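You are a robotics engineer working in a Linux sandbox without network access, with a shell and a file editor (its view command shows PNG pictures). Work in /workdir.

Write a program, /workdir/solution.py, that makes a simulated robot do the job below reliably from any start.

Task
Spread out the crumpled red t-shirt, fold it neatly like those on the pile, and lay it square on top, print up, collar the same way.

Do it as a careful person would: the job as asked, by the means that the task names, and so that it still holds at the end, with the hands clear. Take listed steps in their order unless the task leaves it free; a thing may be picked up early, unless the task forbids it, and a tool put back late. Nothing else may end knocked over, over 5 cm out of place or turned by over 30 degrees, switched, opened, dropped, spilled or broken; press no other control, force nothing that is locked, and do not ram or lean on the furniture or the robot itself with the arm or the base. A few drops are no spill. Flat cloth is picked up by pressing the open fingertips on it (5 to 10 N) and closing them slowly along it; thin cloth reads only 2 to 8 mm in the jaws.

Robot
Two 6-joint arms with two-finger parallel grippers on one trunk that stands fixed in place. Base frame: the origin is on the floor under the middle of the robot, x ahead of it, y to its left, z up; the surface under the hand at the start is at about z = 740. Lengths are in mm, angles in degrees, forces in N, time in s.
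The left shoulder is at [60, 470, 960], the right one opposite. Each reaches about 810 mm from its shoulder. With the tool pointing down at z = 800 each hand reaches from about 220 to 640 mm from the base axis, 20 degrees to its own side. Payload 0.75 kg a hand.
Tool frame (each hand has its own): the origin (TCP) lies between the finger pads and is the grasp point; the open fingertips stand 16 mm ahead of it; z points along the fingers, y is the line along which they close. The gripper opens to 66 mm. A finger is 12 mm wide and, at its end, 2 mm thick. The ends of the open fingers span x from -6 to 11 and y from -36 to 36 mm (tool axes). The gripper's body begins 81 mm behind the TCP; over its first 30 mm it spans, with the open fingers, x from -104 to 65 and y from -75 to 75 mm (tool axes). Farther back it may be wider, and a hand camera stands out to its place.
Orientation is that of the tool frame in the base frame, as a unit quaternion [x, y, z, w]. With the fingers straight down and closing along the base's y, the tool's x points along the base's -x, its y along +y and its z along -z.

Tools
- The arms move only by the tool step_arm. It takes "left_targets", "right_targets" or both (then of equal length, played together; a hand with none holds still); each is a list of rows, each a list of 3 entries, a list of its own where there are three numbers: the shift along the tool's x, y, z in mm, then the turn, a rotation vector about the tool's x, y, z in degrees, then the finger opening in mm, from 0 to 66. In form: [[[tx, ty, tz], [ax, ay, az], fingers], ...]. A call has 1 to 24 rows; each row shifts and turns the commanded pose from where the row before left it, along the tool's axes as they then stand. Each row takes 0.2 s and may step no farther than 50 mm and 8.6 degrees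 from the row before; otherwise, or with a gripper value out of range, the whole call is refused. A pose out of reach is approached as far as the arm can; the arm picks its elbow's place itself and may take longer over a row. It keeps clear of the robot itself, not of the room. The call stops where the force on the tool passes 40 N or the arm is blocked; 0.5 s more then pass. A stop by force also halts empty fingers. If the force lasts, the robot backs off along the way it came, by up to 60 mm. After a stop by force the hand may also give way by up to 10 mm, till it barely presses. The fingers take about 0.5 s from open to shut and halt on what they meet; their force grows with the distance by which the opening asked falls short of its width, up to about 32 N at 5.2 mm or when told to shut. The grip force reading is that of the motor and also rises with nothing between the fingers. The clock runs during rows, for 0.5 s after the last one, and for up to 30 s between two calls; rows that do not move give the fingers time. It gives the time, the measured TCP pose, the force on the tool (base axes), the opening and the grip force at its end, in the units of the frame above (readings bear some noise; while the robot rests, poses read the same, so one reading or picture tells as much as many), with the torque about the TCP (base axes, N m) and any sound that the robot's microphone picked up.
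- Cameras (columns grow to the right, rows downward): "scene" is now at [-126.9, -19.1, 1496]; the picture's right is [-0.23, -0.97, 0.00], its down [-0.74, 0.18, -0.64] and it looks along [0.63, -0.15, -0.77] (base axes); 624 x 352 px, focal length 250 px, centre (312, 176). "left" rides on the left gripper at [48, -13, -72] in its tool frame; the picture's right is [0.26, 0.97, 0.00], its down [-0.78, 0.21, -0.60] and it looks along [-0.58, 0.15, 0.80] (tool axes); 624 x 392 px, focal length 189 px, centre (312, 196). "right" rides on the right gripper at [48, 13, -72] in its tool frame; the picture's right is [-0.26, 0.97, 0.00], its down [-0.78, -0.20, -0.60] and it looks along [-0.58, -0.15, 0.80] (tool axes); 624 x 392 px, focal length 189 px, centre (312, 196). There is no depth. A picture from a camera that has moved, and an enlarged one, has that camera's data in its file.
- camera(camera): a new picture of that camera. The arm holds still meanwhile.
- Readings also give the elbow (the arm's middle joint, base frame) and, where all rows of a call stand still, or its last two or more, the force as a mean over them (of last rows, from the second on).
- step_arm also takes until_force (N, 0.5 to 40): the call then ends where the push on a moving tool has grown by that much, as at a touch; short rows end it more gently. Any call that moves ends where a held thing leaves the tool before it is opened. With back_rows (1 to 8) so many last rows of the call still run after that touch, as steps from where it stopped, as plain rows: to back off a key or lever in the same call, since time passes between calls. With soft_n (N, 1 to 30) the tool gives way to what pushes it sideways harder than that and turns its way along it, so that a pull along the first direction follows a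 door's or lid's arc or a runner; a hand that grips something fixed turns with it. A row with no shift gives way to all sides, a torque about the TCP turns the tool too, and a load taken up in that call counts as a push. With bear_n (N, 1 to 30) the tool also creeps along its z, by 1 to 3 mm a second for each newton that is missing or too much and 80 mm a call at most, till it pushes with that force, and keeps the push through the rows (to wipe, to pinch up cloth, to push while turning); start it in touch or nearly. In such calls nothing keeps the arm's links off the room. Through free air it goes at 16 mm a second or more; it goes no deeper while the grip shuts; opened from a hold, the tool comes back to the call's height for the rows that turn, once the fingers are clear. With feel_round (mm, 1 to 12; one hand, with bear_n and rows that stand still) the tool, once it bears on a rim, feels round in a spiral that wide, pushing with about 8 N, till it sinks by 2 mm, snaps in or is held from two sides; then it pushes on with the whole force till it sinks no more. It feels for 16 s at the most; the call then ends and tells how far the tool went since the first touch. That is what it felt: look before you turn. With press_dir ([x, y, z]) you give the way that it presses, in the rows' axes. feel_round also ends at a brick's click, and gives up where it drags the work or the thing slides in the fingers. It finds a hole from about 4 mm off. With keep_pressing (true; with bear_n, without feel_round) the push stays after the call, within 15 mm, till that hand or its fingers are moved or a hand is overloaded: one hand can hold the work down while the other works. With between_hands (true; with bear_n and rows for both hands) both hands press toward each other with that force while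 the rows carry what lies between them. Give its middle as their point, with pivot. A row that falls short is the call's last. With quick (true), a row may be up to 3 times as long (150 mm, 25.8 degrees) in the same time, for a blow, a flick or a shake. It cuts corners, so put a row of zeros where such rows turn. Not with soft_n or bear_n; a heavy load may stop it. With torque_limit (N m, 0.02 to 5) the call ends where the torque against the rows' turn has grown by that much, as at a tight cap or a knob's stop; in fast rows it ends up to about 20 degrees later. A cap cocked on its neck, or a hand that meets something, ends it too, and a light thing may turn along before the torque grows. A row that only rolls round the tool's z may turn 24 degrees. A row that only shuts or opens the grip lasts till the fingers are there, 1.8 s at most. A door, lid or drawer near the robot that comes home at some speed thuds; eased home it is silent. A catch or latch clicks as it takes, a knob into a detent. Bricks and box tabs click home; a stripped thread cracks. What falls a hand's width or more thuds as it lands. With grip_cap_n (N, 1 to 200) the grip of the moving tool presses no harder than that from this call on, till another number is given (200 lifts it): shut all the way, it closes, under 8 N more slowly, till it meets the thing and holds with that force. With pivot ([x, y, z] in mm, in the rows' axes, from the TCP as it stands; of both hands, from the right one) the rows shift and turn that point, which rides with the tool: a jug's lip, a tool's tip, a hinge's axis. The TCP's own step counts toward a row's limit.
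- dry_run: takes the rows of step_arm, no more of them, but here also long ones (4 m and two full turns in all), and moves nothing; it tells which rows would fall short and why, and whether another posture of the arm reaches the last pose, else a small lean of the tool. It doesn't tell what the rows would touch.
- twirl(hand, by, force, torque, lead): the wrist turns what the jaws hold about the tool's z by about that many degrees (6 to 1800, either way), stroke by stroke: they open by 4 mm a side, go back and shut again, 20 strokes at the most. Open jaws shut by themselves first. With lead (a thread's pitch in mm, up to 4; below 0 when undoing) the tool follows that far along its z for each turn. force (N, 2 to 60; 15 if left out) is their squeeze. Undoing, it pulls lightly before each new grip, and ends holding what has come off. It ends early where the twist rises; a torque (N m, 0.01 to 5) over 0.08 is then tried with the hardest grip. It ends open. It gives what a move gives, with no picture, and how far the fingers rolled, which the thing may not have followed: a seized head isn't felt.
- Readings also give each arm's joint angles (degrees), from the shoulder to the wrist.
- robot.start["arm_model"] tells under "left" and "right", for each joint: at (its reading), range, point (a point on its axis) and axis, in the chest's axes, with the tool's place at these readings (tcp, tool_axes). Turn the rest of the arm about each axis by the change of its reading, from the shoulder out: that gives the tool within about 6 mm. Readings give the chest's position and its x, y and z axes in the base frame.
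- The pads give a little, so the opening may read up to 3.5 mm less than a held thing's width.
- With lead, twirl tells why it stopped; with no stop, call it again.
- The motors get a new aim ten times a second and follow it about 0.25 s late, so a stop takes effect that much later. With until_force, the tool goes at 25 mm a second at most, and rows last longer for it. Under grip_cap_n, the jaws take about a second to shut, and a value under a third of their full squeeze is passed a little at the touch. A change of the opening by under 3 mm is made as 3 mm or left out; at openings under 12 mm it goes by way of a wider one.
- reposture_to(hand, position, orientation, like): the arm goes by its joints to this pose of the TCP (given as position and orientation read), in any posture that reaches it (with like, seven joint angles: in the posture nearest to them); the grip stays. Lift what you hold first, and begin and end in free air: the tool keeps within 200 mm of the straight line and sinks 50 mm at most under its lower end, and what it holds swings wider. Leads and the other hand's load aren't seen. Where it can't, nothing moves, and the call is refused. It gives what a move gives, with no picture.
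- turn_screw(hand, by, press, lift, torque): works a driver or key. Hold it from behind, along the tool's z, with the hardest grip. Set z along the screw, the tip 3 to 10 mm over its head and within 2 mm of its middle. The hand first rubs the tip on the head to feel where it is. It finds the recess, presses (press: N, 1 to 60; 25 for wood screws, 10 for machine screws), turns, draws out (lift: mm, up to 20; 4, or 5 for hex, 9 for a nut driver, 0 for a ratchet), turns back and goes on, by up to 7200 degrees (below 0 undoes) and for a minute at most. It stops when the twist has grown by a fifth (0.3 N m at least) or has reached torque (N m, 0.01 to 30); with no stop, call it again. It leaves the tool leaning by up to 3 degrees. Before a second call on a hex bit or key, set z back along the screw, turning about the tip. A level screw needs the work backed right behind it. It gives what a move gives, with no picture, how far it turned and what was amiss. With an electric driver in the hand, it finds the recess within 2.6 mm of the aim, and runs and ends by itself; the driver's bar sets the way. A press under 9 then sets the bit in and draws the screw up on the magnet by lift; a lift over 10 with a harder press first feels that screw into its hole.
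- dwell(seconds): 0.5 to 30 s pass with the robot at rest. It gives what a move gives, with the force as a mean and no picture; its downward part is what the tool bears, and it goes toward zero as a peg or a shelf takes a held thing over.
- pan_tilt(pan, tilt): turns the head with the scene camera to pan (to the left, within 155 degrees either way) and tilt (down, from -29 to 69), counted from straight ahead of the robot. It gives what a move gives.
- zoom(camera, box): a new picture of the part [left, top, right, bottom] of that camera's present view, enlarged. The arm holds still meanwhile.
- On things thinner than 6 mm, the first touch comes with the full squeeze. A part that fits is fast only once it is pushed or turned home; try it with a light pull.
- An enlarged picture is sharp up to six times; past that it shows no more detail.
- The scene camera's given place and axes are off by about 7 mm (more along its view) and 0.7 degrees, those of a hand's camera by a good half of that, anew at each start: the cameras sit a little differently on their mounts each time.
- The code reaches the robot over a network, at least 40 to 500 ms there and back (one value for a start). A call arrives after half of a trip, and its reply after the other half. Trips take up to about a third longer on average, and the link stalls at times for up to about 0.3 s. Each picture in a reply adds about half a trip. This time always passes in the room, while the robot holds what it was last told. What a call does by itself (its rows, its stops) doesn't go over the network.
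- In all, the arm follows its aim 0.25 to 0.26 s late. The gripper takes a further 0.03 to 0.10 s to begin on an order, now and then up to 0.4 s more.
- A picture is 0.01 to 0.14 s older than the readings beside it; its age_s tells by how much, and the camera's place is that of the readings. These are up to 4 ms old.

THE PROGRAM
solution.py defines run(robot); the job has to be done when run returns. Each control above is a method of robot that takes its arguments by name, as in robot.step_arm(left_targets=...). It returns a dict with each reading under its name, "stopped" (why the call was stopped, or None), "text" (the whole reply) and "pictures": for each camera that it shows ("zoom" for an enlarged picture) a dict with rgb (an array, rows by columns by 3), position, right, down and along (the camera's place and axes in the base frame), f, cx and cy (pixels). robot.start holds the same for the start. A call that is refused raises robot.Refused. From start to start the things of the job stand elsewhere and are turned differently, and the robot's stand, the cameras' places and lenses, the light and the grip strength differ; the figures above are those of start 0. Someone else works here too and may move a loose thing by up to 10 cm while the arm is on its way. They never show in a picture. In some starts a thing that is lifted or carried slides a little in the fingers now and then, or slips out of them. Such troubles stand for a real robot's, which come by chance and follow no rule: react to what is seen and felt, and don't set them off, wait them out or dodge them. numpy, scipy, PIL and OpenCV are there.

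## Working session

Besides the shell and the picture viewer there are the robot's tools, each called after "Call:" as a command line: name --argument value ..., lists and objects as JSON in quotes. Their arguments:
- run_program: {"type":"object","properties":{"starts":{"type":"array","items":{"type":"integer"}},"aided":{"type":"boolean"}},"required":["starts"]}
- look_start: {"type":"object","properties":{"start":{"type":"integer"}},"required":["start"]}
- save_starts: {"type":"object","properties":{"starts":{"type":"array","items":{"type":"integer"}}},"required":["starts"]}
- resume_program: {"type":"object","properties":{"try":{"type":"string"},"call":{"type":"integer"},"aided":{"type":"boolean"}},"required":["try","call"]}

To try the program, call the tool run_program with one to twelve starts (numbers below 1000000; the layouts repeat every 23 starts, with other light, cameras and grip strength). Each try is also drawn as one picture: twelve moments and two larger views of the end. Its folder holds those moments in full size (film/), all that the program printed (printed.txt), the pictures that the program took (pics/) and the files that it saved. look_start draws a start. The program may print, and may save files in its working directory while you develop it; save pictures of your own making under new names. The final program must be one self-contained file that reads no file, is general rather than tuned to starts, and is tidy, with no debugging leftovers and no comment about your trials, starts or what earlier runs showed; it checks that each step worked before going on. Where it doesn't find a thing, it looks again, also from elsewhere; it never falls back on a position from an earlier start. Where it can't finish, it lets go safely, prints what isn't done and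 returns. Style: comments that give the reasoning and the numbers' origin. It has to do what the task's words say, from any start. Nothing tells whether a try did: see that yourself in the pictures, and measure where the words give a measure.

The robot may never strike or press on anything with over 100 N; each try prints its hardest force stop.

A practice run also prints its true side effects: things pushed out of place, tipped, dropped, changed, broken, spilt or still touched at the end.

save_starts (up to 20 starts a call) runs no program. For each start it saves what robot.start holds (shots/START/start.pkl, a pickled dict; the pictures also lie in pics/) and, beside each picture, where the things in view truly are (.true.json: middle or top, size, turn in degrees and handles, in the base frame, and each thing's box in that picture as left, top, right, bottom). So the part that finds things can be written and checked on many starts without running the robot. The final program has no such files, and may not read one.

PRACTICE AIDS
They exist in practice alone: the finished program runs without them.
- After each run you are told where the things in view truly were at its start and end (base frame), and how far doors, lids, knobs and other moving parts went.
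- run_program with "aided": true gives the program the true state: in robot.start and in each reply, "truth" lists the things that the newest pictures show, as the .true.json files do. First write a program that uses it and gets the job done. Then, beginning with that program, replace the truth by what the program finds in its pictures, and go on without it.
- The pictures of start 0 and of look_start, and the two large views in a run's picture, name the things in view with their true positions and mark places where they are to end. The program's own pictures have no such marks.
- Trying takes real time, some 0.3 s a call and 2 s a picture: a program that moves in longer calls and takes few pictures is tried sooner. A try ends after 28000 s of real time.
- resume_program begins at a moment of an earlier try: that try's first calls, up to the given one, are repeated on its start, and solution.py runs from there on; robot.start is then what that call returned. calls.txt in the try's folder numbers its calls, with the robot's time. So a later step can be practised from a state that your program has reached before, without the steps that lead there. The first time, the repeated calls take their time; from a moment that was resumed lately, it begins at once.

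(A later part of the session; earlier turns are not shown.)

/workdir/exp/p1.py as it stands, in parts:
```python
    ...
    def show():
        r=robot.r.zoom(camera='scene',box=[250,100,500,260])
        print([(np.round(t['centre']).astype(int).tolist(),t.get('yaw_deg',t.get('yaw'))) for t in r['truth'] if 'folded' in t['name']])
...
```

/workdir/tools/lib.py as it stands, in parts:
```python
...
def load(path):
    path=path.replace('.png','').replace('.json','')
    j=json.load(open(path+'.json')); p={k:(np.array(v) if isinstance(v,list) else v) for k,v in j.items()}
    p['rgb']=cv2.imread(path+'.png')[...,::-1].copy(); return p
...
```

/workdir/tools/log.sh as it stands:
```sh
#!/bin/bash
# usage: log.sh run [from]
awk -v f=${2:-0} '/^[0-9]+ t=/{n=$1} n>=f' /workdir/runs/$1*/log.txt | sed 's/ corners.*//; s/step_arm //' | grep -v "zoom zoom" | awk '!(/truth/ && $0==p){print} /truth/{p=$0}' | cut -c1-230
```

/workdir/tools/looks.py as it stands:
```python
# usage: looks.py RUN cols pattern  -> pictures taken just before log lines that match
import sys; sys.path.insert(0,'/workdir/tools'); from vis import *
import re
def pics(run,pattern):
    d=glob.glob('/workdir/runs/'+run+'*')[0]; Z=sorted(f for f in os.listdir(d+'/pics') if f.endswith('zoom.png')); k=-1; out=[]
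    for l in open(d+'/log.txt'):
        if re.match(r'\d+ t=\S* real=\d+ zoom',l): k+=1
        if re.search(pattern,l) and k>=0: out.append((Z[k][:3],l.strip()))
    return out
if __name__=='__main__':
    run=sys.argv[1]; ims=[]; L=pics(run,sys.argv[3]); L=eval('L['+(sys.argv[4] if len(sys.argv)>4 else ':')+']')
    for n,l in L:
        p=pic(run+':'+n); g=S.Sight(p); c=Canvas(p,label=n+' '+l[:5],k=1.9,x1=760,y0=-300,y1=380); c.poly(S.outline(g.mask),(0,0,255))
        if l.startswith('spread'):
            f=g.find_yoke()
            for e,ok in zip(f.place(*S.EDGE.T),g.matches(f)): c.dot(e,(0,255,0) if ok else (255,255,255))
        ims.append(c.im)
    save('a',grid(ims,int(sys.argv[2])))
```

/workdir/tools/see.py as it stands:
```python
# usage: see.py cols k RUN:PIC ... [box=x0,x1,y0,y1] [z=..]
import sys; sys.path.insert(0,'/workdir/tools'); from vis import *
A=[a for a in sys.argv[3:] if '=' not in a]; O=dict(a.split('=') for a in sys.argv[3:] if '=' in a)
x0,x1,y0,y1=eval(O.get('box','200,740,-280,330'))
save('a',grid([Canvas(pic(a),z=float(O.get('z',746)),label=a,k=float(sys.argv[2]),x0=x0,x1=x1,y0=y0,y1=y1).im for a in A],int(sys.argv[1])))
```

View /workdir/view/a.png

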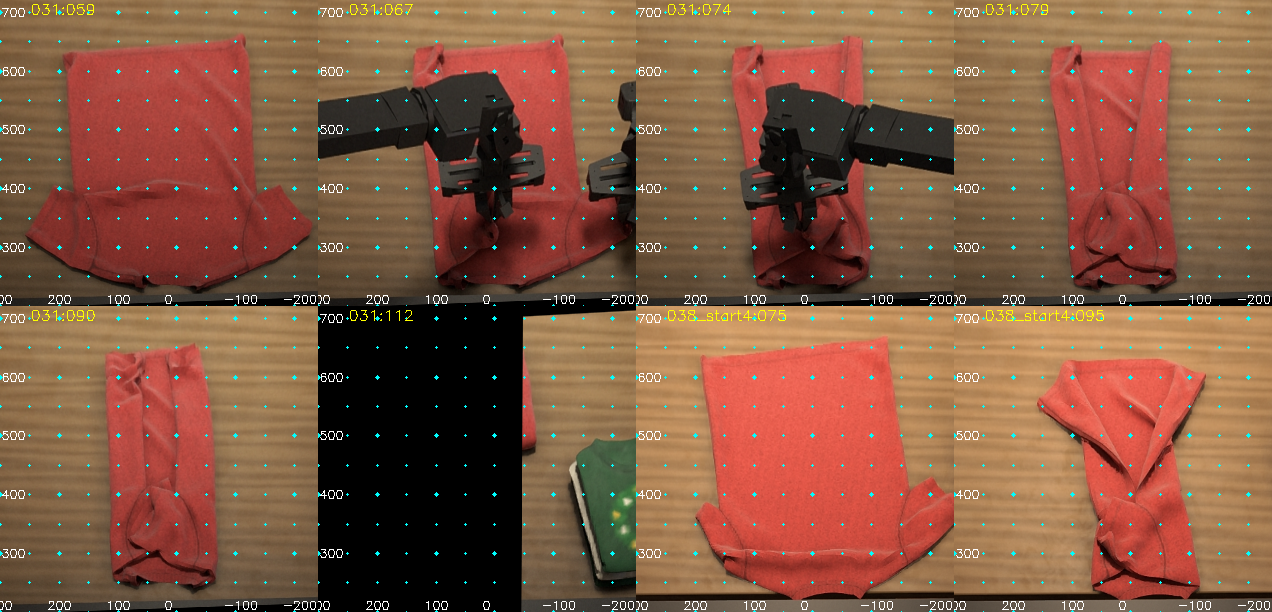

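```bash
cd /workdir && ls runs/031_start0 runs/031_start0/film | tr '\n' ' '; cat shots/0/pics/*scene*.true.json | python -c "
import json,sys
d=json.load(sys.stdin)
for t in (d if isinstance(d,list) else d.get('things',d)):
    if 'shirt' in t['name']: print(t)
" | cut -c1-900; tail -5 runs/031_start0/log.txt | cut -c1-400; tools/log.sh 038_start4 58 | cut -c1-200 | sed -n 1,75p
```

```text
runs/031_start0: calls.txt film film.png log.txt pics printed.txt solution.py state.pkl  runs/031_start0/film: 00_69s.png 01_76s.png 02_90s.png 03_96s.png 04_109s.png 05_115s.png 06_130s.png 07_138s.png 08_154s.png 09_163s.png 10_181s.png 11_191s.png {'name': 'small red t-shirt', 'centre': [394.0, 42.0, 753.0], 'corners': [[571.0, 74.0, 744.0], [324.0, 209.0, 746.0], [296.0, -65.0, 763.0], [538.0, -5.0, 743.0]], 'top_z': 788.0, 'own_corners': [[438.0, 176.0, 757.0], [318.0, 35.0, 741.0], [571.0, 74.0, 744.0], [424.0, 3.0, 756.0]], 'lies_open': 0.35, 'neck': [422.0, 15.0, 750.0], 'box': [209, 168, 297, 232]}
{'name': 'folded green t-shirt', 'centre': [370.0, -381.0, 792.0], 'size': [189.0, 229.0, 21.0], 'yaw': -90.0, 'tilt': 0, 'foot_top_z': [782.0, 802.0], 'box': [344, 158, 409, 209]}
{'name': 'folded cream t-shirt', 'centre': [378.0, -375.0, 771.0], 'size': [189.0, 229.0, 21.0], 'yaw': -89.0, 'tilt': 0, 'foot_top_z': [758.0, 783.0], 'box': [342, 169, 406, 213]}
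{'name': 'folded green t-shirt', 'centre': [370.0, -383.0, 750.0], 'size': [189.0, 229.0, 21.0], 'yaw': -91.0, 'tilt': 0, 'foot_top_z': [738.0, 762.0], 'box': [348, 185, 406, 217]}
     truth [[409, -167, 813], [423, -234, 814], [362, -209, 807], [390, -237, 819]] neck [449, -206, 804] open 0.26 top 842.0 corners [[481, -268, 813], [422, -108, 821], [239, -165, 824], [297, -336, 822]]
61 t=190.6 real=14 step_arm step_aside<wipe_off | l [300, 467, 980] F[2, 0, -5] gap 40.0/0 | r [299, -469, 980] F[0, 1, -5] gap 40.3/0
     truth [[409, -167, 813], [423, -234, 814], [362, -209, 807], [390, -237, 819]] neck [449, -206, 804] open 0.26 top 842.0 corners [[481, -268, 813], [424, -108, 818], [239, -165, 825], [297, -336, 822]]
62 t= real=1 zoom zoom<look_at_pile
     truth [[409, -167, 813], [423, -234, 814], [362, -209, 807], [390, -237, 819]] neck [449, -206, 804] open 0.26 top 842.0 corners [[481, -268, 813], [424, -108, 818], [239, -165, 825], [297, -336, 822]]
58 t=92.5 real=7 let_go<lay_by_shoulders | l [294, 150, 762] F[0, 0, 1] gap 29.6/0 | r [302, -152, 759] F[3, 2, 1] gap 29.9/0
     truth [[622, 183, 753], [651, -119, 742], [355, -243, 741], [329, 122, 741]] neck [230, -22, 742] open 0.92 top 769.0
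59 t=96.4 real=7 step_aside<let_go | l [298, 471, 979] F[9, 0, 4] gap 39.7/0 | r [303, -470, 976] F[8, 0, 2] gap 40.0/0
spread [653.  24.] -172 yoke 0.53 neck 0.72 area 0.99 print 0.0
line [651.  34.] -171.8 u -205.0 248.0 v 439.0 wide 319.0
line [651.  34.] -171.9 u -204.0 248.0 v 439.0 wide 320.0
62 t=99.4 real=2 pinch<fold_sleeves | l [365, 181, 793] F[2, -1, 3] gap 39.7/0 | r [377, -234, 797] F[2, 1, 4] gap 40.0/0
64 t=100.7 real=3 press_and_shut<pinch | l [365, 180, 744] F[2, -2, 7] gap 39.4/0 | r [374, -233, 744] F[1, 3, 11] gap 40.3/0
     truth [[622, 183, 753], [651, -119, 742], [353, -244, 741], [329, 122, 741]] neck [230, -22, 742] open 0.92 top 769.0
65 t=101.9 real=7 press_and_shut<pinch | l [365, 177, 744] F[0, -2, 9] gap 3.5/10 | r [374, -233, 744] F[-2, 3, 14] gap 2.3/33
     truth [[619, 182, 753], [650, -120, 742], [358, -252, 748], [333, 129, 741]] neck [231, -28, 742] open 0.92 top 768.0
66 t=104.7 real=15 carry<turn_over | l [365, 12, 780] F[-9, 13, 2] gap 3.5/10
     truth [[565, 165, 752], [646, -118, 742], [360, -253, 748], [336, 81, 777]] neck [228, -36, 742] open 0.75 top 800.0
     truth [[565, 166, 752], [646, -118, 742], [360, -253, 748], [336, 81, 777]] neck [228, -36, 742] open 0.75 top 799.0
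fold at -96.70641833452831 226.50000000000014 more 29.412836669056617
68 t=105.8 real=14 carry<fold_sleeves | l [366, -17, 759] F[-10, 18, 2] gap 3.5/10
     truth [[551, 153, 750], [647, -117, 742], [361, -253, 748], [338, 47, 787]] neck [227, -38, 742] open 0.72 top 787.0
69 t=107.3 real=17 wipe_off<fold_sleeves | l [372, -61, 796] F[-11, 18, 2] gap 24.4/0
     truth [[552, 155, 750], [647, -117, 742], [361, -253, 748], [344, 33, 784]] neck [227, -38, 742] open 0.72 top 784.0
70 t=110.7 real=36 step_aside<wipe_off | l [300, 469, 979] F[7, -1, 1] gap 40.6/0
     truth [[552, 155, 750], [647, -117, 742], [360, -253, 748], [344, 33, 784]] neck [227, -38, 742] open 0.72 top 784.0
71 t=113.9 real=27 carry<turn_over | r [317, 11, 790] F[-6, -13, 2] gap 2.3/33
     truth [[552, 154, 750], [591, -123, 742], [297, -7, 791], [341, 29, 784]] neck [227, -38, 742] open 0.49 top 810.0
     truth [[552, 154, 750], [591, -123, 742], [297, -7, 791], [340, 29, 784]] neck [227, -38, 742] open 0.49 top 809.0
fold at -82.4999999999999 90.5000000000001 more 2.0
73 t=115.0 real=10 carry<fold_sleeves | r [315, 17, 775] F[0, 0, 3] gap 2.3/33
     truth [[552, 154, 750], [587, -123, 742], [294, -1, 777], [338, 33, 774]] neck [227, -38, 742] open 0.49 top 794.0
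74 t=116.5 real=11 wipe_off<fold_sleeves | r [309, 53, 803] F[-6, -14, -2] gap 24.1/0
     truth [[552, 154, 750], [588, -123, 742], [294, 35, 792], [340, 33, 777]] neck [227, -38, 742] open 0.49 top 792.0
75 t=119.9 real=10 step_aside<wipe_off | r [307, -471, 977] F[7, 1, 0] gap 40.3/0
     truth [[552, 154, 750], [588, -123, 742], [294, 34, 792], [340, 33, 777]] neck [227, -38, 742] open 0.49 top 792.0
   widths [(20, -101, 101), (75, -121, 140), (130, -75, 94), (185, -77, 78), (240, -72, 77), (295, -81, 84), (350, -95, 83), (405, -49, 79)]
strip [627.  32.] -170.3 length 420.0 top 98.0 all 152.0
hem left 137.43846667634887 56.19922600686171
hem right 151.60130602240866 50.90679761806096
77 t=123.2 real=3 pinch<tuck_hem | l [552, 146, 795] F[4, -2, 3] gap 30.4/0 | r [606, -114, 795] F[5, 2, 3] gap 30.2/0
79 t=124.5 real=3 press_and_shut<pinch | l [549, 143, 743] F[6, -3, 9] gap 30.4/0 | r [604, -113, 743] F[5, 2, 6] gap 30.2/0
     truth [[552, 153, 742], [588, -123, 741], [294, 34, 792], [340, 33, 777]] neck [227, -38, 742] open 0.49 top 792.0
80 t=126.2 real=13 press_and_shut<pinch | l [549, 140, 743] F[-7, 4, 10] gap 3.2/5 | r [604, -107, 743] F[-6, -3, 13] gap 1.7/33
     truth [[555, 141, 742], [591, -119, 741], [295, 35, 792], [341, 32, 777]] neck [227, -38, 742] open 0.5 top 792.0
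81 t=128.4 real=19 carry<turn_over | l [570, 85, 758] F[0, 8, 4] gap 2.9/4 | r [604, -44, 760] F[2, -9, 3] gap 1.2/33
     truth [[575, 85, 757], [596, -58, 759], [295, 35, 792], [340, 32, 777]] neck [227, -38, 742] open 0.45 top 792.0
82 t=130.0 real=15 wipe_off<tuck_hem | l [574, 83, 757] F[10, 9, -5] gap 23.8/0 | r [607, -47, 759] F[3, -19, -5] gap 24.4/0
     truth [[579, 93, 755], [599, -70, 755], [297, 36, 792], [343, 33, 776]] neck [227, -38, 742] open 0.47 top 792.0
SETBACK tuck_hem a move ended early: out of reach
83 t=131.3 real=13 let_go<set_down | l [577, 83, 760] F[21, 2, -5] gap 29.9/0 | r [607, -46, 764] F[9, -14, -4] gap 30.2/0
     truth [[581, 95, 756], [599, -70, 755], [297, 36, 792], [343, 33, 776]] neck [227, -38, 742] open 0.47 top 792.0
84 t=134.9 real=12 step_aside<let_go | l [298, 459, 978] F[8, -1, 2] gap 40.0/0 | r [310, -457, 984] F[9, 0, 2] gap 40.3/0
     truth [[574, 123, 762], [599, -69, 755], [297, 36, 792], [343, 33, 776]] neck [227, -38, 742] open 0.47 top 792.0
   widths [(20, -104, 91), (75, -100, 103), (130, -77, 83), (185, -77, 78), (240, -71, 78), (295, -76, 85), (350, -89, 87), (405, -56, 86)]
strip [631.  26.] -172.2 length 421.0 top 92.0 all 118.0
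hem left 104.03583615877392 20.635632953603448
hem right 117.52306353300555 39.06533635241068
86 t=138.6 real=4 pinch<tuck_hem | l [567, 65, 830] F[4, -2, 3] gap 29.9/0 | r [584, -39, 824] F[-11, -7, 3] gap 30.2/0
SETBACK tuck_hem a move ended early: out of reach
87 t=139.4 real=1 let_go<set_down | l [567, 64, 829] F[3, -2, 3] gap 29.9/0 | r [584, -38, 824] F[-11, -7, 2] gap 30.2/0
88 t=143.3 real=4 step_aside<let_go | l [301, 475, 971] F[9, 0, 1] gap 40.0/0 | r [310, -472, 971] F[10, 0, 2] gap 40.3/0
   widths [(20, -100, 94), (75, -97, 106), (130, -75, 86), (185, -75, 79), (240, -70, 79), (295, -76, 85), (350, -90, 87), (405, -57, 85)]
strip [630.  30.] -171.4 length 422.0 top 93.0 all 121.0
hem left 100.49210064870785 19.31811548837922
hem right 120.80758729282573 40.635904233459236
90 t=147.0 real=3 pinch<tuck_hem | l [572, 97, 779] F[-9, 7, 2] gap 29.9/0 | r [608, -81, 784] F[-16, -8, 3] gap 30.2/0
92 t=148.1 real=4 press_and_shut<pinch | l [576, 93, 748] F[-16, 10, 10] gap 29.9/0 | r [612, -78, 756] F[-14, -8, 13] gap 30.2/0
     truth [[579, 121, 757], [598, -72, 750], [298, 36, 792], [344, 33, 776]] neck [227, -37, 742] open 0.48 top 792.0
93 t=149.3 real=10 press_and_shut<pinch | l [578, 91, 746] F[-6, 4, 8] gap 3.5/8 | r [611, -77, 753] F[-8, -4, 9] gap 1.7/33
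     truth [[573, 124, 762], [604, -70, 751], [307, 41, 793], [352, 32, 776]] neck [230, -34, 742] open 0.48 top 793.0
94 t=151.1 real=18 carry<turn_over | l [576, 64, 749] F[-17, 12, 5] gap 3.5/9 | r [605, -26, 760] F[4, 1, 3] gap 1.4/33
     truth [[570, 97, 763], [596, -18, 758], [306, 41, 793], [351, 32, 776]] neck [230, -34, 742] open 0.43 top 793.0
95 t=153.1 real=17 wipe_off<tuck_hem | l [571, 67, 757] F[14, -10, -5] gap 24.4/0 | r [597, -31, 765] F[16, 10, -7] gap 23.5/0
     truth [[569, 102, 763], [588, -22, 762], [305, 40, 792], [350, 32, 776]] neck [230, -34, 742] open 0.43 top 792.0
96 t=156.8 real=14 step_aside<wipe_off | l [301, 474, 973] F[8, -1, 1] gap 40.3/0 | r [307, -468, 973] F[8, 0, 1] gap 39.4/0
     truth [[570, 106, 761], [598, -20, 762], [305, 40, 792], [350, 32, 776]] neck [230, -34, 742] open 0.43 top 792.0
   widths [(20, -78, 85), (75, -83, 79), (130, -72, 82), (185, -76, 84), (240, -72, 83), (295, -75, 87), (350, -91, 86), (405, -58, 86)]
strip [636.  26.] -172.2 length 426.0 top 93.0 all 93.0
hem left 87.29677631592898 36.05144619628783
```

```bash
cd /workdir && grep -v "truth\|^[0-9]* t=" runs/035_start7/log.txt | cut -c1-170; ls runs/035_start7/pics | grep png | tr '\n' ' '; ls runs/024_start0/pics runs/025_start0/pics runs/019_start0/pics | grep png | tr '\n' ' '; python tools/looks.py 035_start7 4 '^line|^fold at|^strip'; sed -n '/def turn_over/,/def let_go/p' exp/c_job_035.py | grep height
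```

```text
pile at [ 460. -363.] 0
line [686.  -2.] 179.7 u -207.0 195.0 v 454.0
line [667.  -4.] 179.2 u -239.0 245.0 v 446.0
line [667.  -4.] 179.1 u -239.0 243.0 v 446.0
fold at 100.00000000000013 more 28.000000000000256
fold at 120.99999999999986 more 69.99999999999972
   widths [(20, -103, 118), (75, -102, 110), (130, -86, 102), (185, -83, 93), (240, -81, 85), (295, -77, 83), (350, -81, 100), (405, -74, 85)]
strip [621. -14.] 162.9 length 413.0 top 102.0 all 119.0
hem left 116.84721991176296 47.610378795253006
hem right 118.7163537965957 10.707767210885743
   widths [(20, -56, 61), (75, -67, 68), (130, -80, 79), (185, -85, 87), (240, -87, 85), (295, -85, 87), (350, -90, 94), (405, -87, 89)]
strip [625. -16.] 164.1 length 417.0 top 94.0 all 94.0
hem left 70.53616738184074 37.26990944328833
hem right 66.49385450575473 73.19724028604797
   widths [(20, -56, 62), (75, -66, 68), (130, -80, 79), (185, -85, 87), (240, -87, 87), (295, -85, 87), (350, -90, 94), (405, -87, 89)]
strip [625. -15.] 164.3 length 417.0 top 94.0 all 94.0
demand the sides are not folded in neatly True
    !! None ["right hand out of reach, approached as far as the arm can: row 2 (row 2: the arm would meet the robot's body; short by 20.0 mm and 0.0 degrees)"]
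110_zoom.png 111_zoom.png 114_zoom.png 120_zoom.png 125_zoom.png 127_scene.png 128_zoom.png 130_scene.png 131_zoom.png 133_scene.png 134_zoom.png 136_scene.png 138_zoom.png 143_zoom.png 149_zoom.png 154_zoom.png 156_scene.png 157_zoom.png 159_scene.png 161_zoom.png 170_zoom.png 172_scene.png 173_zoom.png 175_scene.png 176_zoom.png 178_scene.png 179_zoom.png 181_scene.png 183_zoom.png 059_zoom.png 062_zoom.png 074_zoom.png 076_zoom.png 088_zoom.png 090_zoom.png 059_zoom.png 062_zoom.png 067_zoom.png 072_zoom.png 076_zoom.png 079_zoom.png 084_zoom.png 059_zoom.png 062_zoom.png 067_zoom.png 072_zoom.png 074_zoom.png 080_zoom.png 085_zoom.png 088_zoom.png 100_zoom.png 101_zoom.png 104_zoom.png             height = max(12 + 0.28 * np.linalg.norm(end - begin), 38) * np.sin(angle) + drop * angle / np.pi
            return Goal(vec(begin + part * (end - begin), TABLE + height), self.arms.asked[hand].rot)
```

View /workdir/view/a.png

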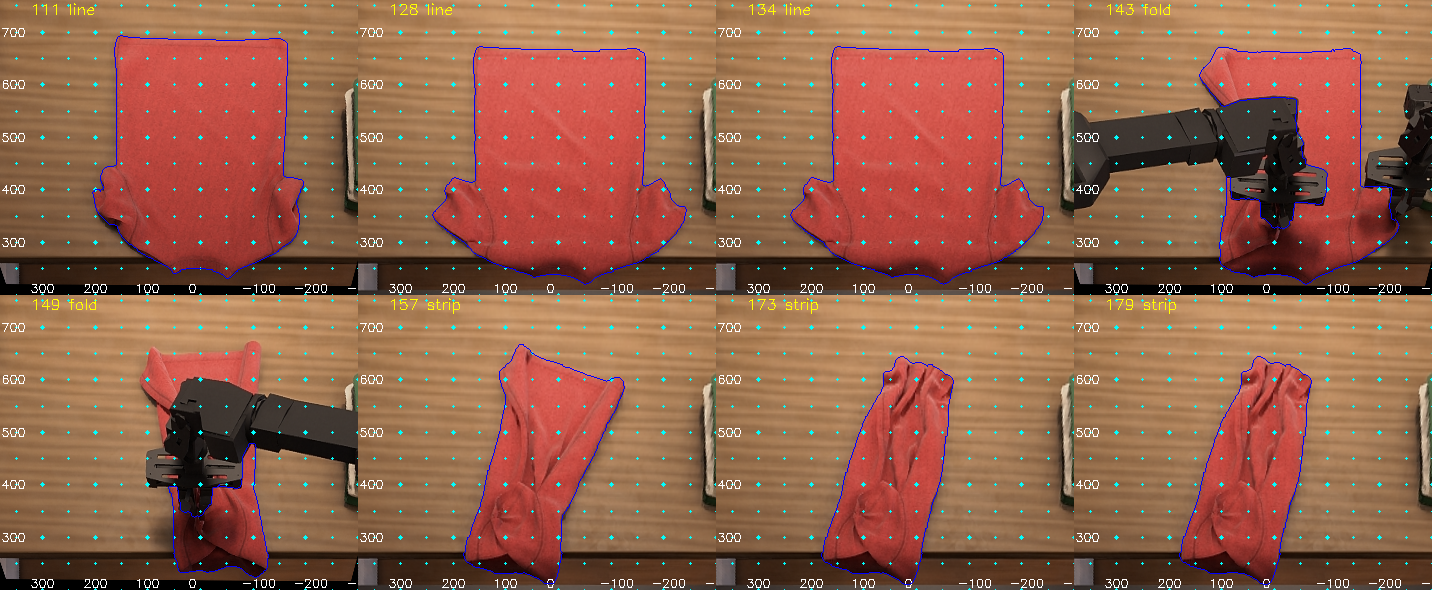

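```bash
cd /workdir && python tools/see.py 5 1.9 019:059 019:062 019:067 019:072 019:074 024:074 024:076 024:088 024:090 025:067 025:072 025:076 025:079 025:084 019:080 box=200,720,-240,300; sed -n '/def fold_/,/def fold_in_half/p' exp/c_job_024.py | cut -c1-200 | head -50
```

```text
    def fold_hem_flaps(self, sight, frame):
        outward = {hand: np.sign(frame.axes[0, 1]) * SIDE[hand] * frame.axes[0] for hand in HANDS}
        middle = frame.place(0, 45)
        points = {hand: sight.edge(middle, outward[hand]) - 16 * outward[hand] for hand in HANDS}
        self.pinch({hand: (points[hand], frame.heading) for hand in HANDS}, 36, sight=sight)
        for hand in HANDS:
            self.turn_over({hand: (points[hand], middle + 15 * outward[hand] + 10 * frame.axes[1])}, 95, 14)
            SNAP(self,(220,-270,740),(740,380,760))
            self.wipe_off([hand], -outward[hand], 25)
            self.step_aside(hand)

    def fold_sleeves(self, sight, frame):
        signs = {hand: np.sign(frame.axes[0, 1]) * SIDE[hand] for hand in HANDS}
        edge = frame.local(outline(sight.mask))
        tips = {hand: edge[np.argmax(edge @ [signs[hand], 0.15])] - [20 * signs[hand], 3] for hand in HANDS}
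        self.pinch({hand: (frame.place(*tips[hand]), frame.heading) for hand in HANDS}, 40, sight=sight)
        for hand, drop in zip(HANDS, (6, 12)):
            outward = signs[hand] * frame.axes[0]
            self.turn_over({hand: (frame.place(*tips[hand]), frame.place(signs[hand] * (2 * FOLD + 20 - 228), 320))}, 80, drop + 22)
            sight = self.look(TABLE + 8)
            fold = np.median([(sight.edge(frame.place(0, each), outward) - frame.origin) @ outward for each in range(320, 375, 10)])
            more = np.clip(2 * (fold - FOLD), 0, 50)
            LOG('fold at', fold, 'more', more); strip(sight,frame)
            self.carry({hand: Goal(self.arms.asked[hand].tip - vec(more * outward, 0))},
                       {hand: Goal(self.arms.asked[hand].tip - vec(more * outward, 22))}, step=25)
            self.wipe_off([hand], -outward, 45)
            self.step_aside(hand)
            strip(self.look(TABLE + 10), frame)

    def fold_in_half(self, sight, frame):Traceback (most recent call last):
  File "/workdir/tools/see.py", line 5, in <module>
    save('a',grid([Canvas(pic(a),z=float(O.get('z',746)),label=a,k=float(sys.argv[2]),x0=x0,x1=x1,y0=y0,y1=y1).im for a in A],int(sys.argv[1])))
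                          ~~~^^^
  File "/workdir/tools/vis.py", line 6, in pic
    f=glob.glob('/workdir/runs/'+a.replace(':','*/pics/')+'*.png')[0]; d=load(f); st=os.path.dirname(f)+'/../state.pkl'
      ~~~~~~~~~~~~~~~~~~~~~~~~~~~~~~~~~~~~~~~~~~~~~~~~~~~~~~~~~~~~^^^
IndexError: list index out of range
```

View /workdir/view/a.png

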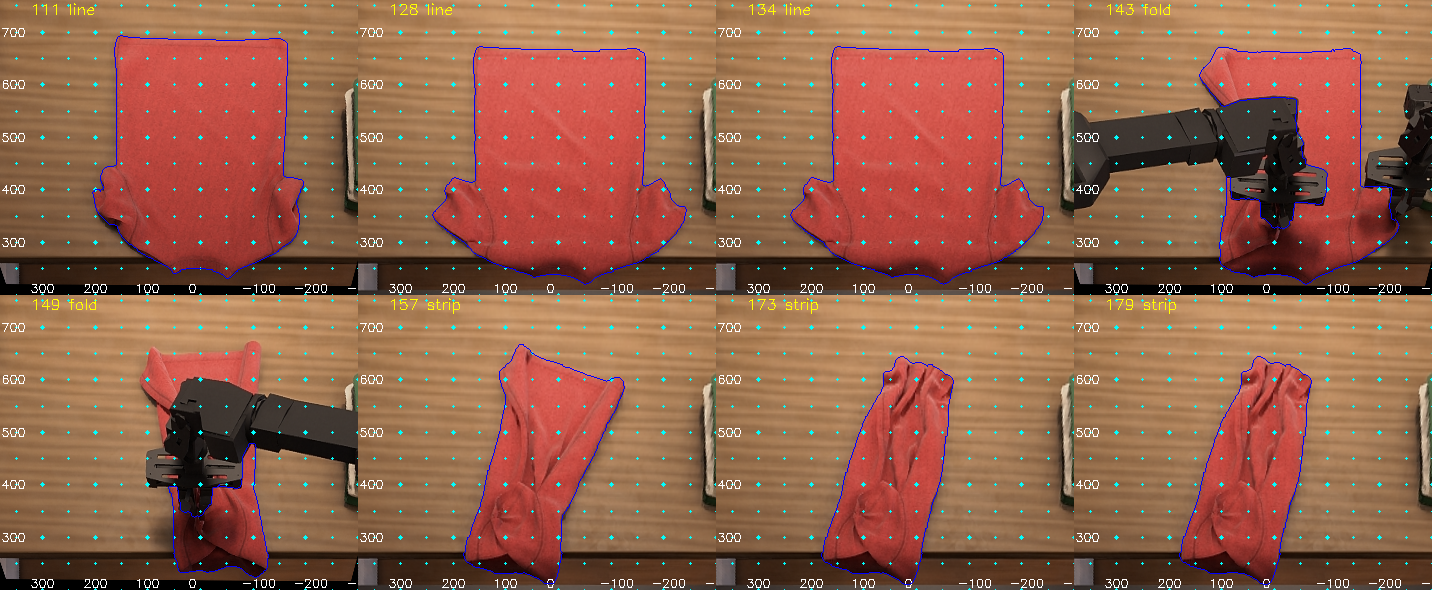

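```bash
cd /workdir && for r in 019 024 025; do echo $r $(ls runs/${r}_start0/pics | grep png | cut -c1-3); done; python tools/see.py 5 1.9 019:074 019:076 019:088 019:090 024:067 024:072 024:076 024:079 024:084 025:067 025:072 025:074 025:080 025:085 025:088 box=200,720,-240,300
```

```text
019 059 062 074 076 088 090
024 059 062 067 072 076 079 084
025 059 062 067 072 074 080 085 088 100 101 104
```

View /workdir/view/a.png

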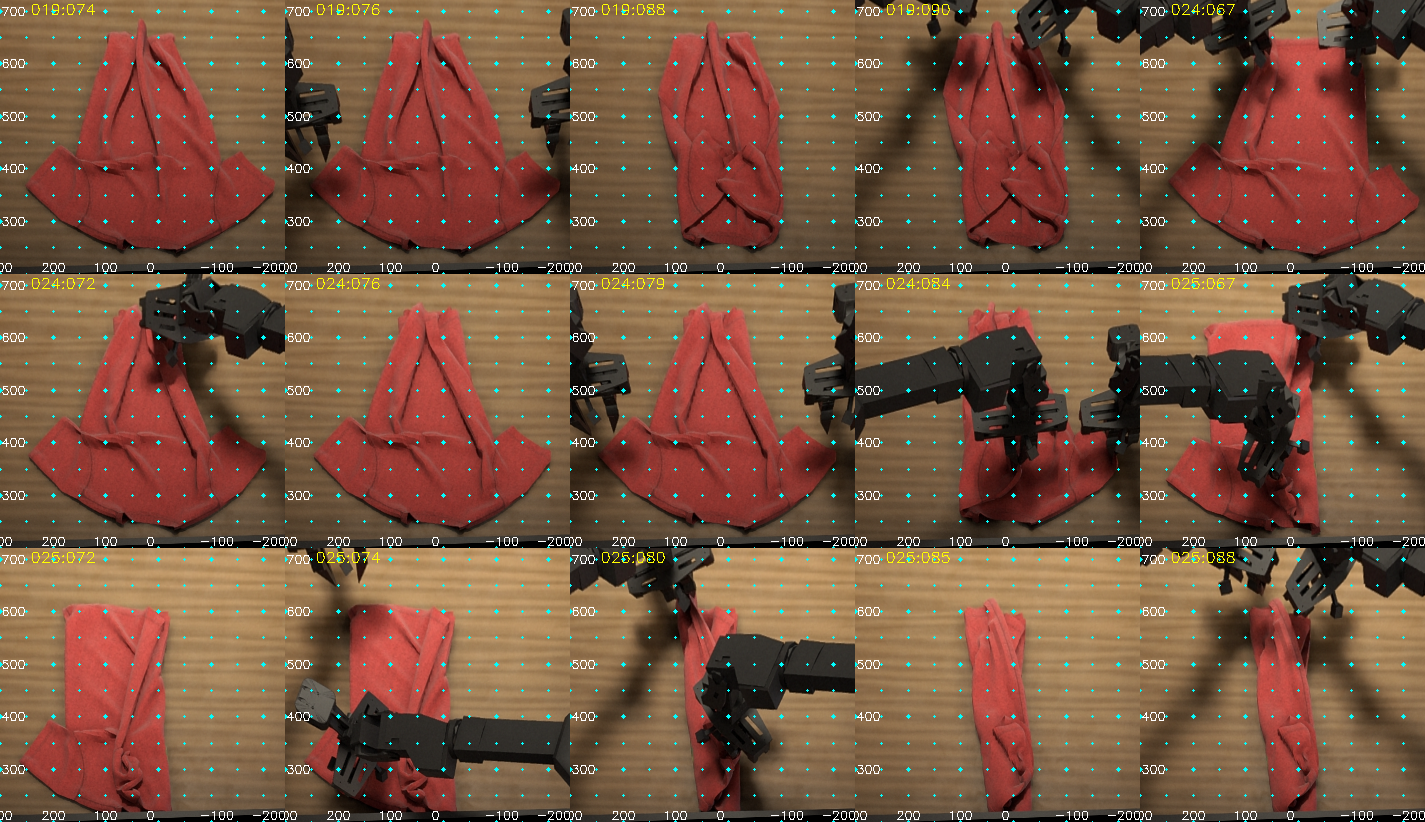

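```bash
cd /workdir && tools/log.sh 031_start0 | grep -A1 "step_aside" | grep truth | cut -c1-170; python - <<'E'
import cv2,numpy as np
a=cv2.imread('/workdir/runs/031_start0/pics/135_zoom.png'); b=cv2.imread('/workdir/runs/031_start0/pics/113_zoom.png'); c=cv2.imread('/workdir/runs/031_start0/film.png'); print(a.shape,b.shape,c.shape)
h=c.shape[0]; e=c[int(h*0.55):]
e=cv2.resize(e,(a.shape[1]+b.shape[1],int(e.shape[0]*(a.shape[1]+b.shape[1])/e.shape[1])))
H=max(a.shape[0],b.shape[0]); p=lambda i:np.pad(i,((0,H-i.shape[0]),(0,0),(0,0)))
cv2.imwrite('/workdir/view/a.png',np.vstack([np.hstack([p(a),p(b)]),e]))
E
```

```text
     truth [[634, 66, 758], [632, 15, 756], [311, 82, 762], [346, 5, 751]] neck [250, 28, 742] open 0.48 top 773.0
     truth [[620, 72, 751], [627, 14, 751], [571, 42, 745], [586, 15, 759]] neck [654, 20, 754] open 0.24 top 792.0
(352, 624, 3) (352, 624, 3) (1000, 1280, 3)
```

View /workdir/view/a.png

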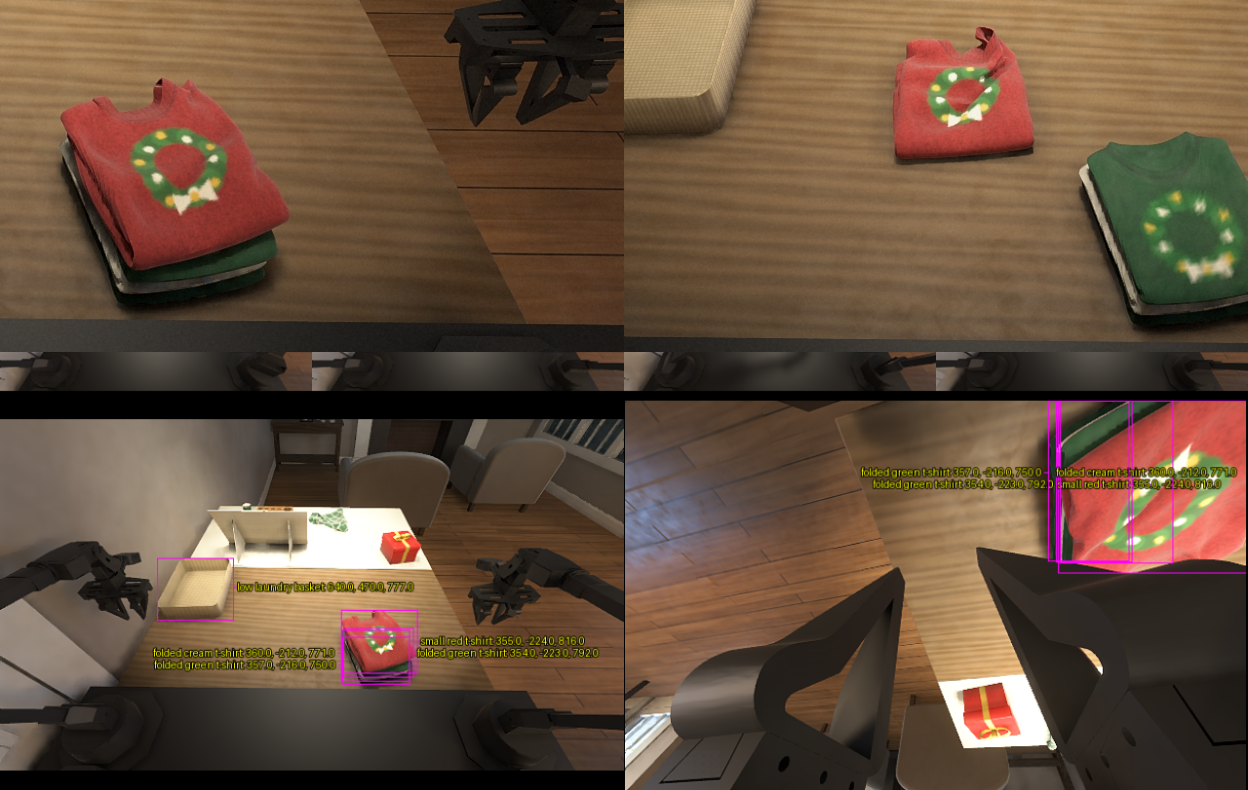

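```bash
cd /workdir
tools/log.sh 038_start4 97 | grep -v truth | cut -c1-190 | sed -n 1,32p; tools/log.sh 038_start14 100 | grep -v truth | cut -c1-190 | sed -n 1,50p
```

```text
   widths [(20, -78, 85), (75, -83, 79), (130, -72, 82), (185, -76, 84), (240, -72, 83), (295, -75, 87), (350, -91, 86), (405, -58, 86)]
strip [636.  26.] -172.2 length 426.0 top 93.0 all 93.0
hem left 87.29677631592898 36.05144619628783
hem right 88.00810658942598 23.877784892481706
   widths [(20, -79, 85), (75, -83, 80), (130, -73, 82), (185, -76, 84), (240, -72, 83), (295, -75, 87), (350, -91, 85), (405, -59, 86)]
strip [636.  27.] -172.0 length 426.0 top 93.0 all 93.0
demand the sides are not folded in neatly True
99 t=161.3 real=3 pinch<fold_in_half | l [248, 55, 782] F[-1, 1, 4] gap 35.4/0 | r [253, -98, 785] F[0, -1, 3] gap 34.5/0
101 t=162.4 real=5 press_and_shut<pinch | l [248, 55, 756] F[-2, 3, 4] gap 35.4/0 | r [252, -98, 749] F[1, -6, 15] gap 35.1/1
    !! None ["left hand out of reach, approached as far as the arm can: row 2 (row 2: the arm would meet the robot's body; short by 14.0 mm and 0.0 degrees)"]
SETBACK fold_in_half a move ended early: out of reach
102 t=163.5 real=13 let_go<set_down | l [249, 55, 755] F[-3, 5, 3] gap 30.4/0 | r [250, -99, 748] F[-2, -10, 22] gap 30.2/4
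103 t=164.9 real=11 step_aside<let_go | l [245, 60, 768] F[0, -1, 0] gap 30.4/0 | r [247, -104, 761] F[0, -1, 1] gap 29.0/0
    !! stopped in row 1 (right hand): the held thing left the tool; the commanded pose is now the measured one ['stopped in row 1 (right hand): the held thing left the tool; the commanded po
104 t=165.7 real=2 let_go<set_down | l [245, 60, 768] F[0, -1, 0] gap 30.4/0 | r [247, -104, 761] F[-1, 0, 0] gap 29.0/0
105 t=170.2 real=6 step_aside<let_go | l [294, 473, 978] F[-7, -1, -4] gap 40.3/0 | r [300, -471, 977] F[-7, 1, -5] gap 40.0/0
   widths [(20, -82, 86), (75, -83, 80), (130, -73, 82), (185, -77, 84), (240, -71, 84), (295, -77, 86), (350, -93, 88), (405, -59, 86)]
strip [635.  27.] -171.8 length 427.0 top 96.0 all 96.0
demand the sides are not folded in neatly True
107 t=174.6 real=4 pinch<fold_in_half | l [251, 51, 792] F[-1, 1, 4] gap 35.4/0 | r [252, -103, 793] F[2, 2, 3] gap 34.8/0
109 t=175.7 real=4 press_and_shut<pinch | l [251, 51, 761] F[2, -2, 4] gap 35.4/0 | r [251, -104, 749] F[0, -8, 23] gap 35.7/3
    !! None ["left hand out of reach, approached as far as the arm can: row 2 (row 2: the arm would meet the robot's body; short by 17.0 mm and 0.0 degrees)"]
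SETBACK fold_in_half a move ended early: out of reach
110 t=176.6 real=6 let_go<set_down | l [250, 51, 761] F[1, 0, 3] gap 30.4/0 | r [249, -105, 748] F[-1, -11, 28] gap 31.0/4
111 t=178.1 real=8 step_aside<let_go | l [246, 62, 801] F[-1, 1, 0] gap 30.4/0 | r [246, -110, 795] F[1, -1, 1] gap 29.6/0
    !! stopped in row 2 (right hand): the held thing left the tool; the commanded pose is now the measured one ['stopped in row 2 (right hand): the held thing left the tool; the commanded po
112 t=178.9 real=1 let_go<set_down | l [246, 61, 801] F[-1, 1, 0] gap 30.4/0 | r [246, -110, 795] F[-1, 0, 0] gap 29.6/0
113 t=183.3 real=5 step_aside<let_go | l [289, 470, 976] F[-7, 0, -4] gap 40.3/0 | r [298, -471, 977] F[-8, -1, -5] gap 39.7/0
   widths [(20, -89, 90), (75, -86, 82), (130, -72, 82), (185, -74, 85), (240, -70, 82), (295, -76, 87), (350, -93, 87), (405, -62, 85)]
strip [632.  30.] -170.5 length 428.0 top 96.0 all 97.0
demand the sides are not folded in neatly True
115 t=187.8 real=5 pinch<fold_in_half | l [245, 44, 794] F[2, -2, 4] gap 35.4/0 | r [252, -110, 793] F[1, 2, 4] gap 34.5/0
100 t=177.3 real=18 wipe_off<tuck_hem | l [646, 27, 764] F[-2, 4, -4] gap 24.5/0 | r [607, -54, 768] F[18, 10, -6] gap 23.6/0
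101 t=181.1 real=15 step_aside<wipe_off | l [316, 466, 980] F[7, -1, 1] gap 40.5/0 | r [291, -464, 977] F[7, 0, 2] gap 39.6/0
   widths [(20, -77, 61), (75, -89, 93), (130, -95, 92), (185, -92, 82), (240, -87, 76), (295, -85, 81), (350, -84, 85), (405, -79, 81)]
strip [686. -21.] 166.8 length 433.0 top 89.0 all 96.0
hem left 88.89806472396158 72.11977664404408
hem right 93.98955837435345 72.46229299207457
   widths [(20, -77, 68), (75, -90, 93), (130, -96, 92), (185, -91, 82), (240, -87, 77), (295, -84, 82), (350, -83, 85), (405, -78, 81)]
strip [685. -21.] 166.7 length 432.0 top 89.0 all 96.0
demand the sides are not folded in neatly True
104 t=186.2 real=4 pinch<fold_in_half | l [328, 133, 794] F[-1, 1, 3] gap 35.4/0 | r [271, 8, 791] F[0, -2, 2] gap 34.7/0
106 t=188.6 real=16 press_and_shut<pinch | l [325, 133, 747] F[-2, 5, 20] gap 35.5/4 | r [272, 10, 744] F[0, 4, 4] gap 34.7/0
107 t=190.1 real=17 press_and_shut<pinch | l [325, 133, 747] F[1, 0, 5] gap 34.9/2 | r [272, 11, 744] F[0, 3, 1] gap 34.7/0
    !! stopped in row 1 (left hand): the held thing left the tool; the commanded pose is now the measured one ['stopped in row 1 (left hand): the held thing left the tool; the commanded pose
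SETBACK fold_in_half a move ended early: stopped in row 1 (left hand): the held thing left the tool; the commanded pose is now the measured one
108 t=191.7 real=17 let_go<set_down | l [325, 133, 747] F[1, 0, 1] gap 30.3/0 | r [272, 11, 744] F[-2, -2, 2] gap 29.8/0
109 t=196.6 real=13 step_aside<let_go | l [307, 465, 973] F[0, 0, -6] gap 40.5/0 | r [282, -467, 976] F[-6, 0, -4] gap 39.6/0
   widths [(20, -77, 66), (75, -90, 94), (130, -96, 92), (185, -91, 80), (240, -87, 77), (295, -86, 82), (350, -87, 86), (405, -78, 84)]
strip [685. -21.] 166.7 length 434.0 top 89.0 all 96.0
demand the sides are not folded in neatly True
111 t=201.4 real=5 pinch<fold_in_half | l [329, 136, 794] F[2, -1, 2] gap 35.4/0 | r [270, 5, 794] F[2, 3, 4] gap 34.7/0
113 t=203.6 real=8 press_and_shut<pinch | l [328, 136, 747] F[-4, 5, 18] gap 35.9/3 | r [269, 7, 744] F[1, -2, 7] gap 34.7/0
114 t=204.9 real=14 press_and_shut<pinch | l [331, 135, 746] F[-3, 2, 13] gap 3.4/14 | r [270, 8, 744] F[-3, -8, 14] gap 2.6/26
115 t=206.4 real=17 carry<fold_in_half | l [252, 146, 856] F[5, -7, -4] gap 2.6/26 | r [194, 24, 845] F[0, -1, -5] gap 2.4/26
length 413.5 back 79.94694585341972 hem [566.26135267  -4.44839201] end [591.07806412 -10.31190912]
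117 t=208.0 real=17 carry<steer | l [331, 125, 865] F[-6, 6, -1] gap 2.6/26 | r [277, -6, 861] F[-1, -1, -6] gap 2.4/26
118 t=209.5 real=13 carry<steer | l [453, 97, 867] F[-9, 6, 0] gap 2.6/26 | r [397, -33, 884] F[-8, -10, -1] gap 2.4/26
119 t=211.0 real=15 carry<steer | l [555, 70, 862] F[-16, 10, -1] gap 2.6/26 | r [498, -62, 861] F[-10, -10, 0] gap 2.4/26
rolled 66 -220.99999999999994
121 t=212.4 real=9 carry<steer | l [587, 66, 824] F[-19, 11, 1] gap 2.6/26 | r [528, -67, 824] F[-11, -9, 1] gap 2.2/26
rolled 34 -214.99999999999997
123 t=213.8 real=18 carry<steer | l [609, 57, 796] F[4, -3, 3] gap 2.6/26 | r [550, -73, 790] F[-11, -9, 2] gap 2.2/26
rolled 13 -204.99999999999994
125 t=215.4 real=11 carry<steer | l [619, 54, 761] F[6, -2, 3] gap 2.6/26 | r [564, -74, 761] F[-14, -10, 3] gap 2.2/26
rolled 0 -196.0
127 t=217.5 real=19 wipe_off<fold_in_half | l [655, 55, 777] F[-9, 4, 1] gap 24.5/0 | r [600, -90, 781] F[-8, -5, -2] gap 24.1/0
128 t=221.5 real=8 step_aside<wipe_off | l [313, 466, 976] F[9, -1, 1] gap 39.4/0 | r [287, -466, 977] F[8, 0, 1] gap 40.1/0
packet [512.  11.] -25.3 [197. 224.] out 8.743611279261131 print 3468.0
demand the packet is not neat True
pile at [ 456. -349.] 1
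131 t=226.1 real=4 move_pile<lay_on_pile | r [445, -473, 777] F[2, -2, 2] gap 66.0/0
132 t=229.7 real=7 move_pile<lay_on_pile | r [461, -366, 762] F[-9, 0, 2] gap 66.0/0
133 t=234.2 real=5 move_pile<lay_on_pile | r [288, -466, 978] F[7, -1, 1] gap 40.0/0
```

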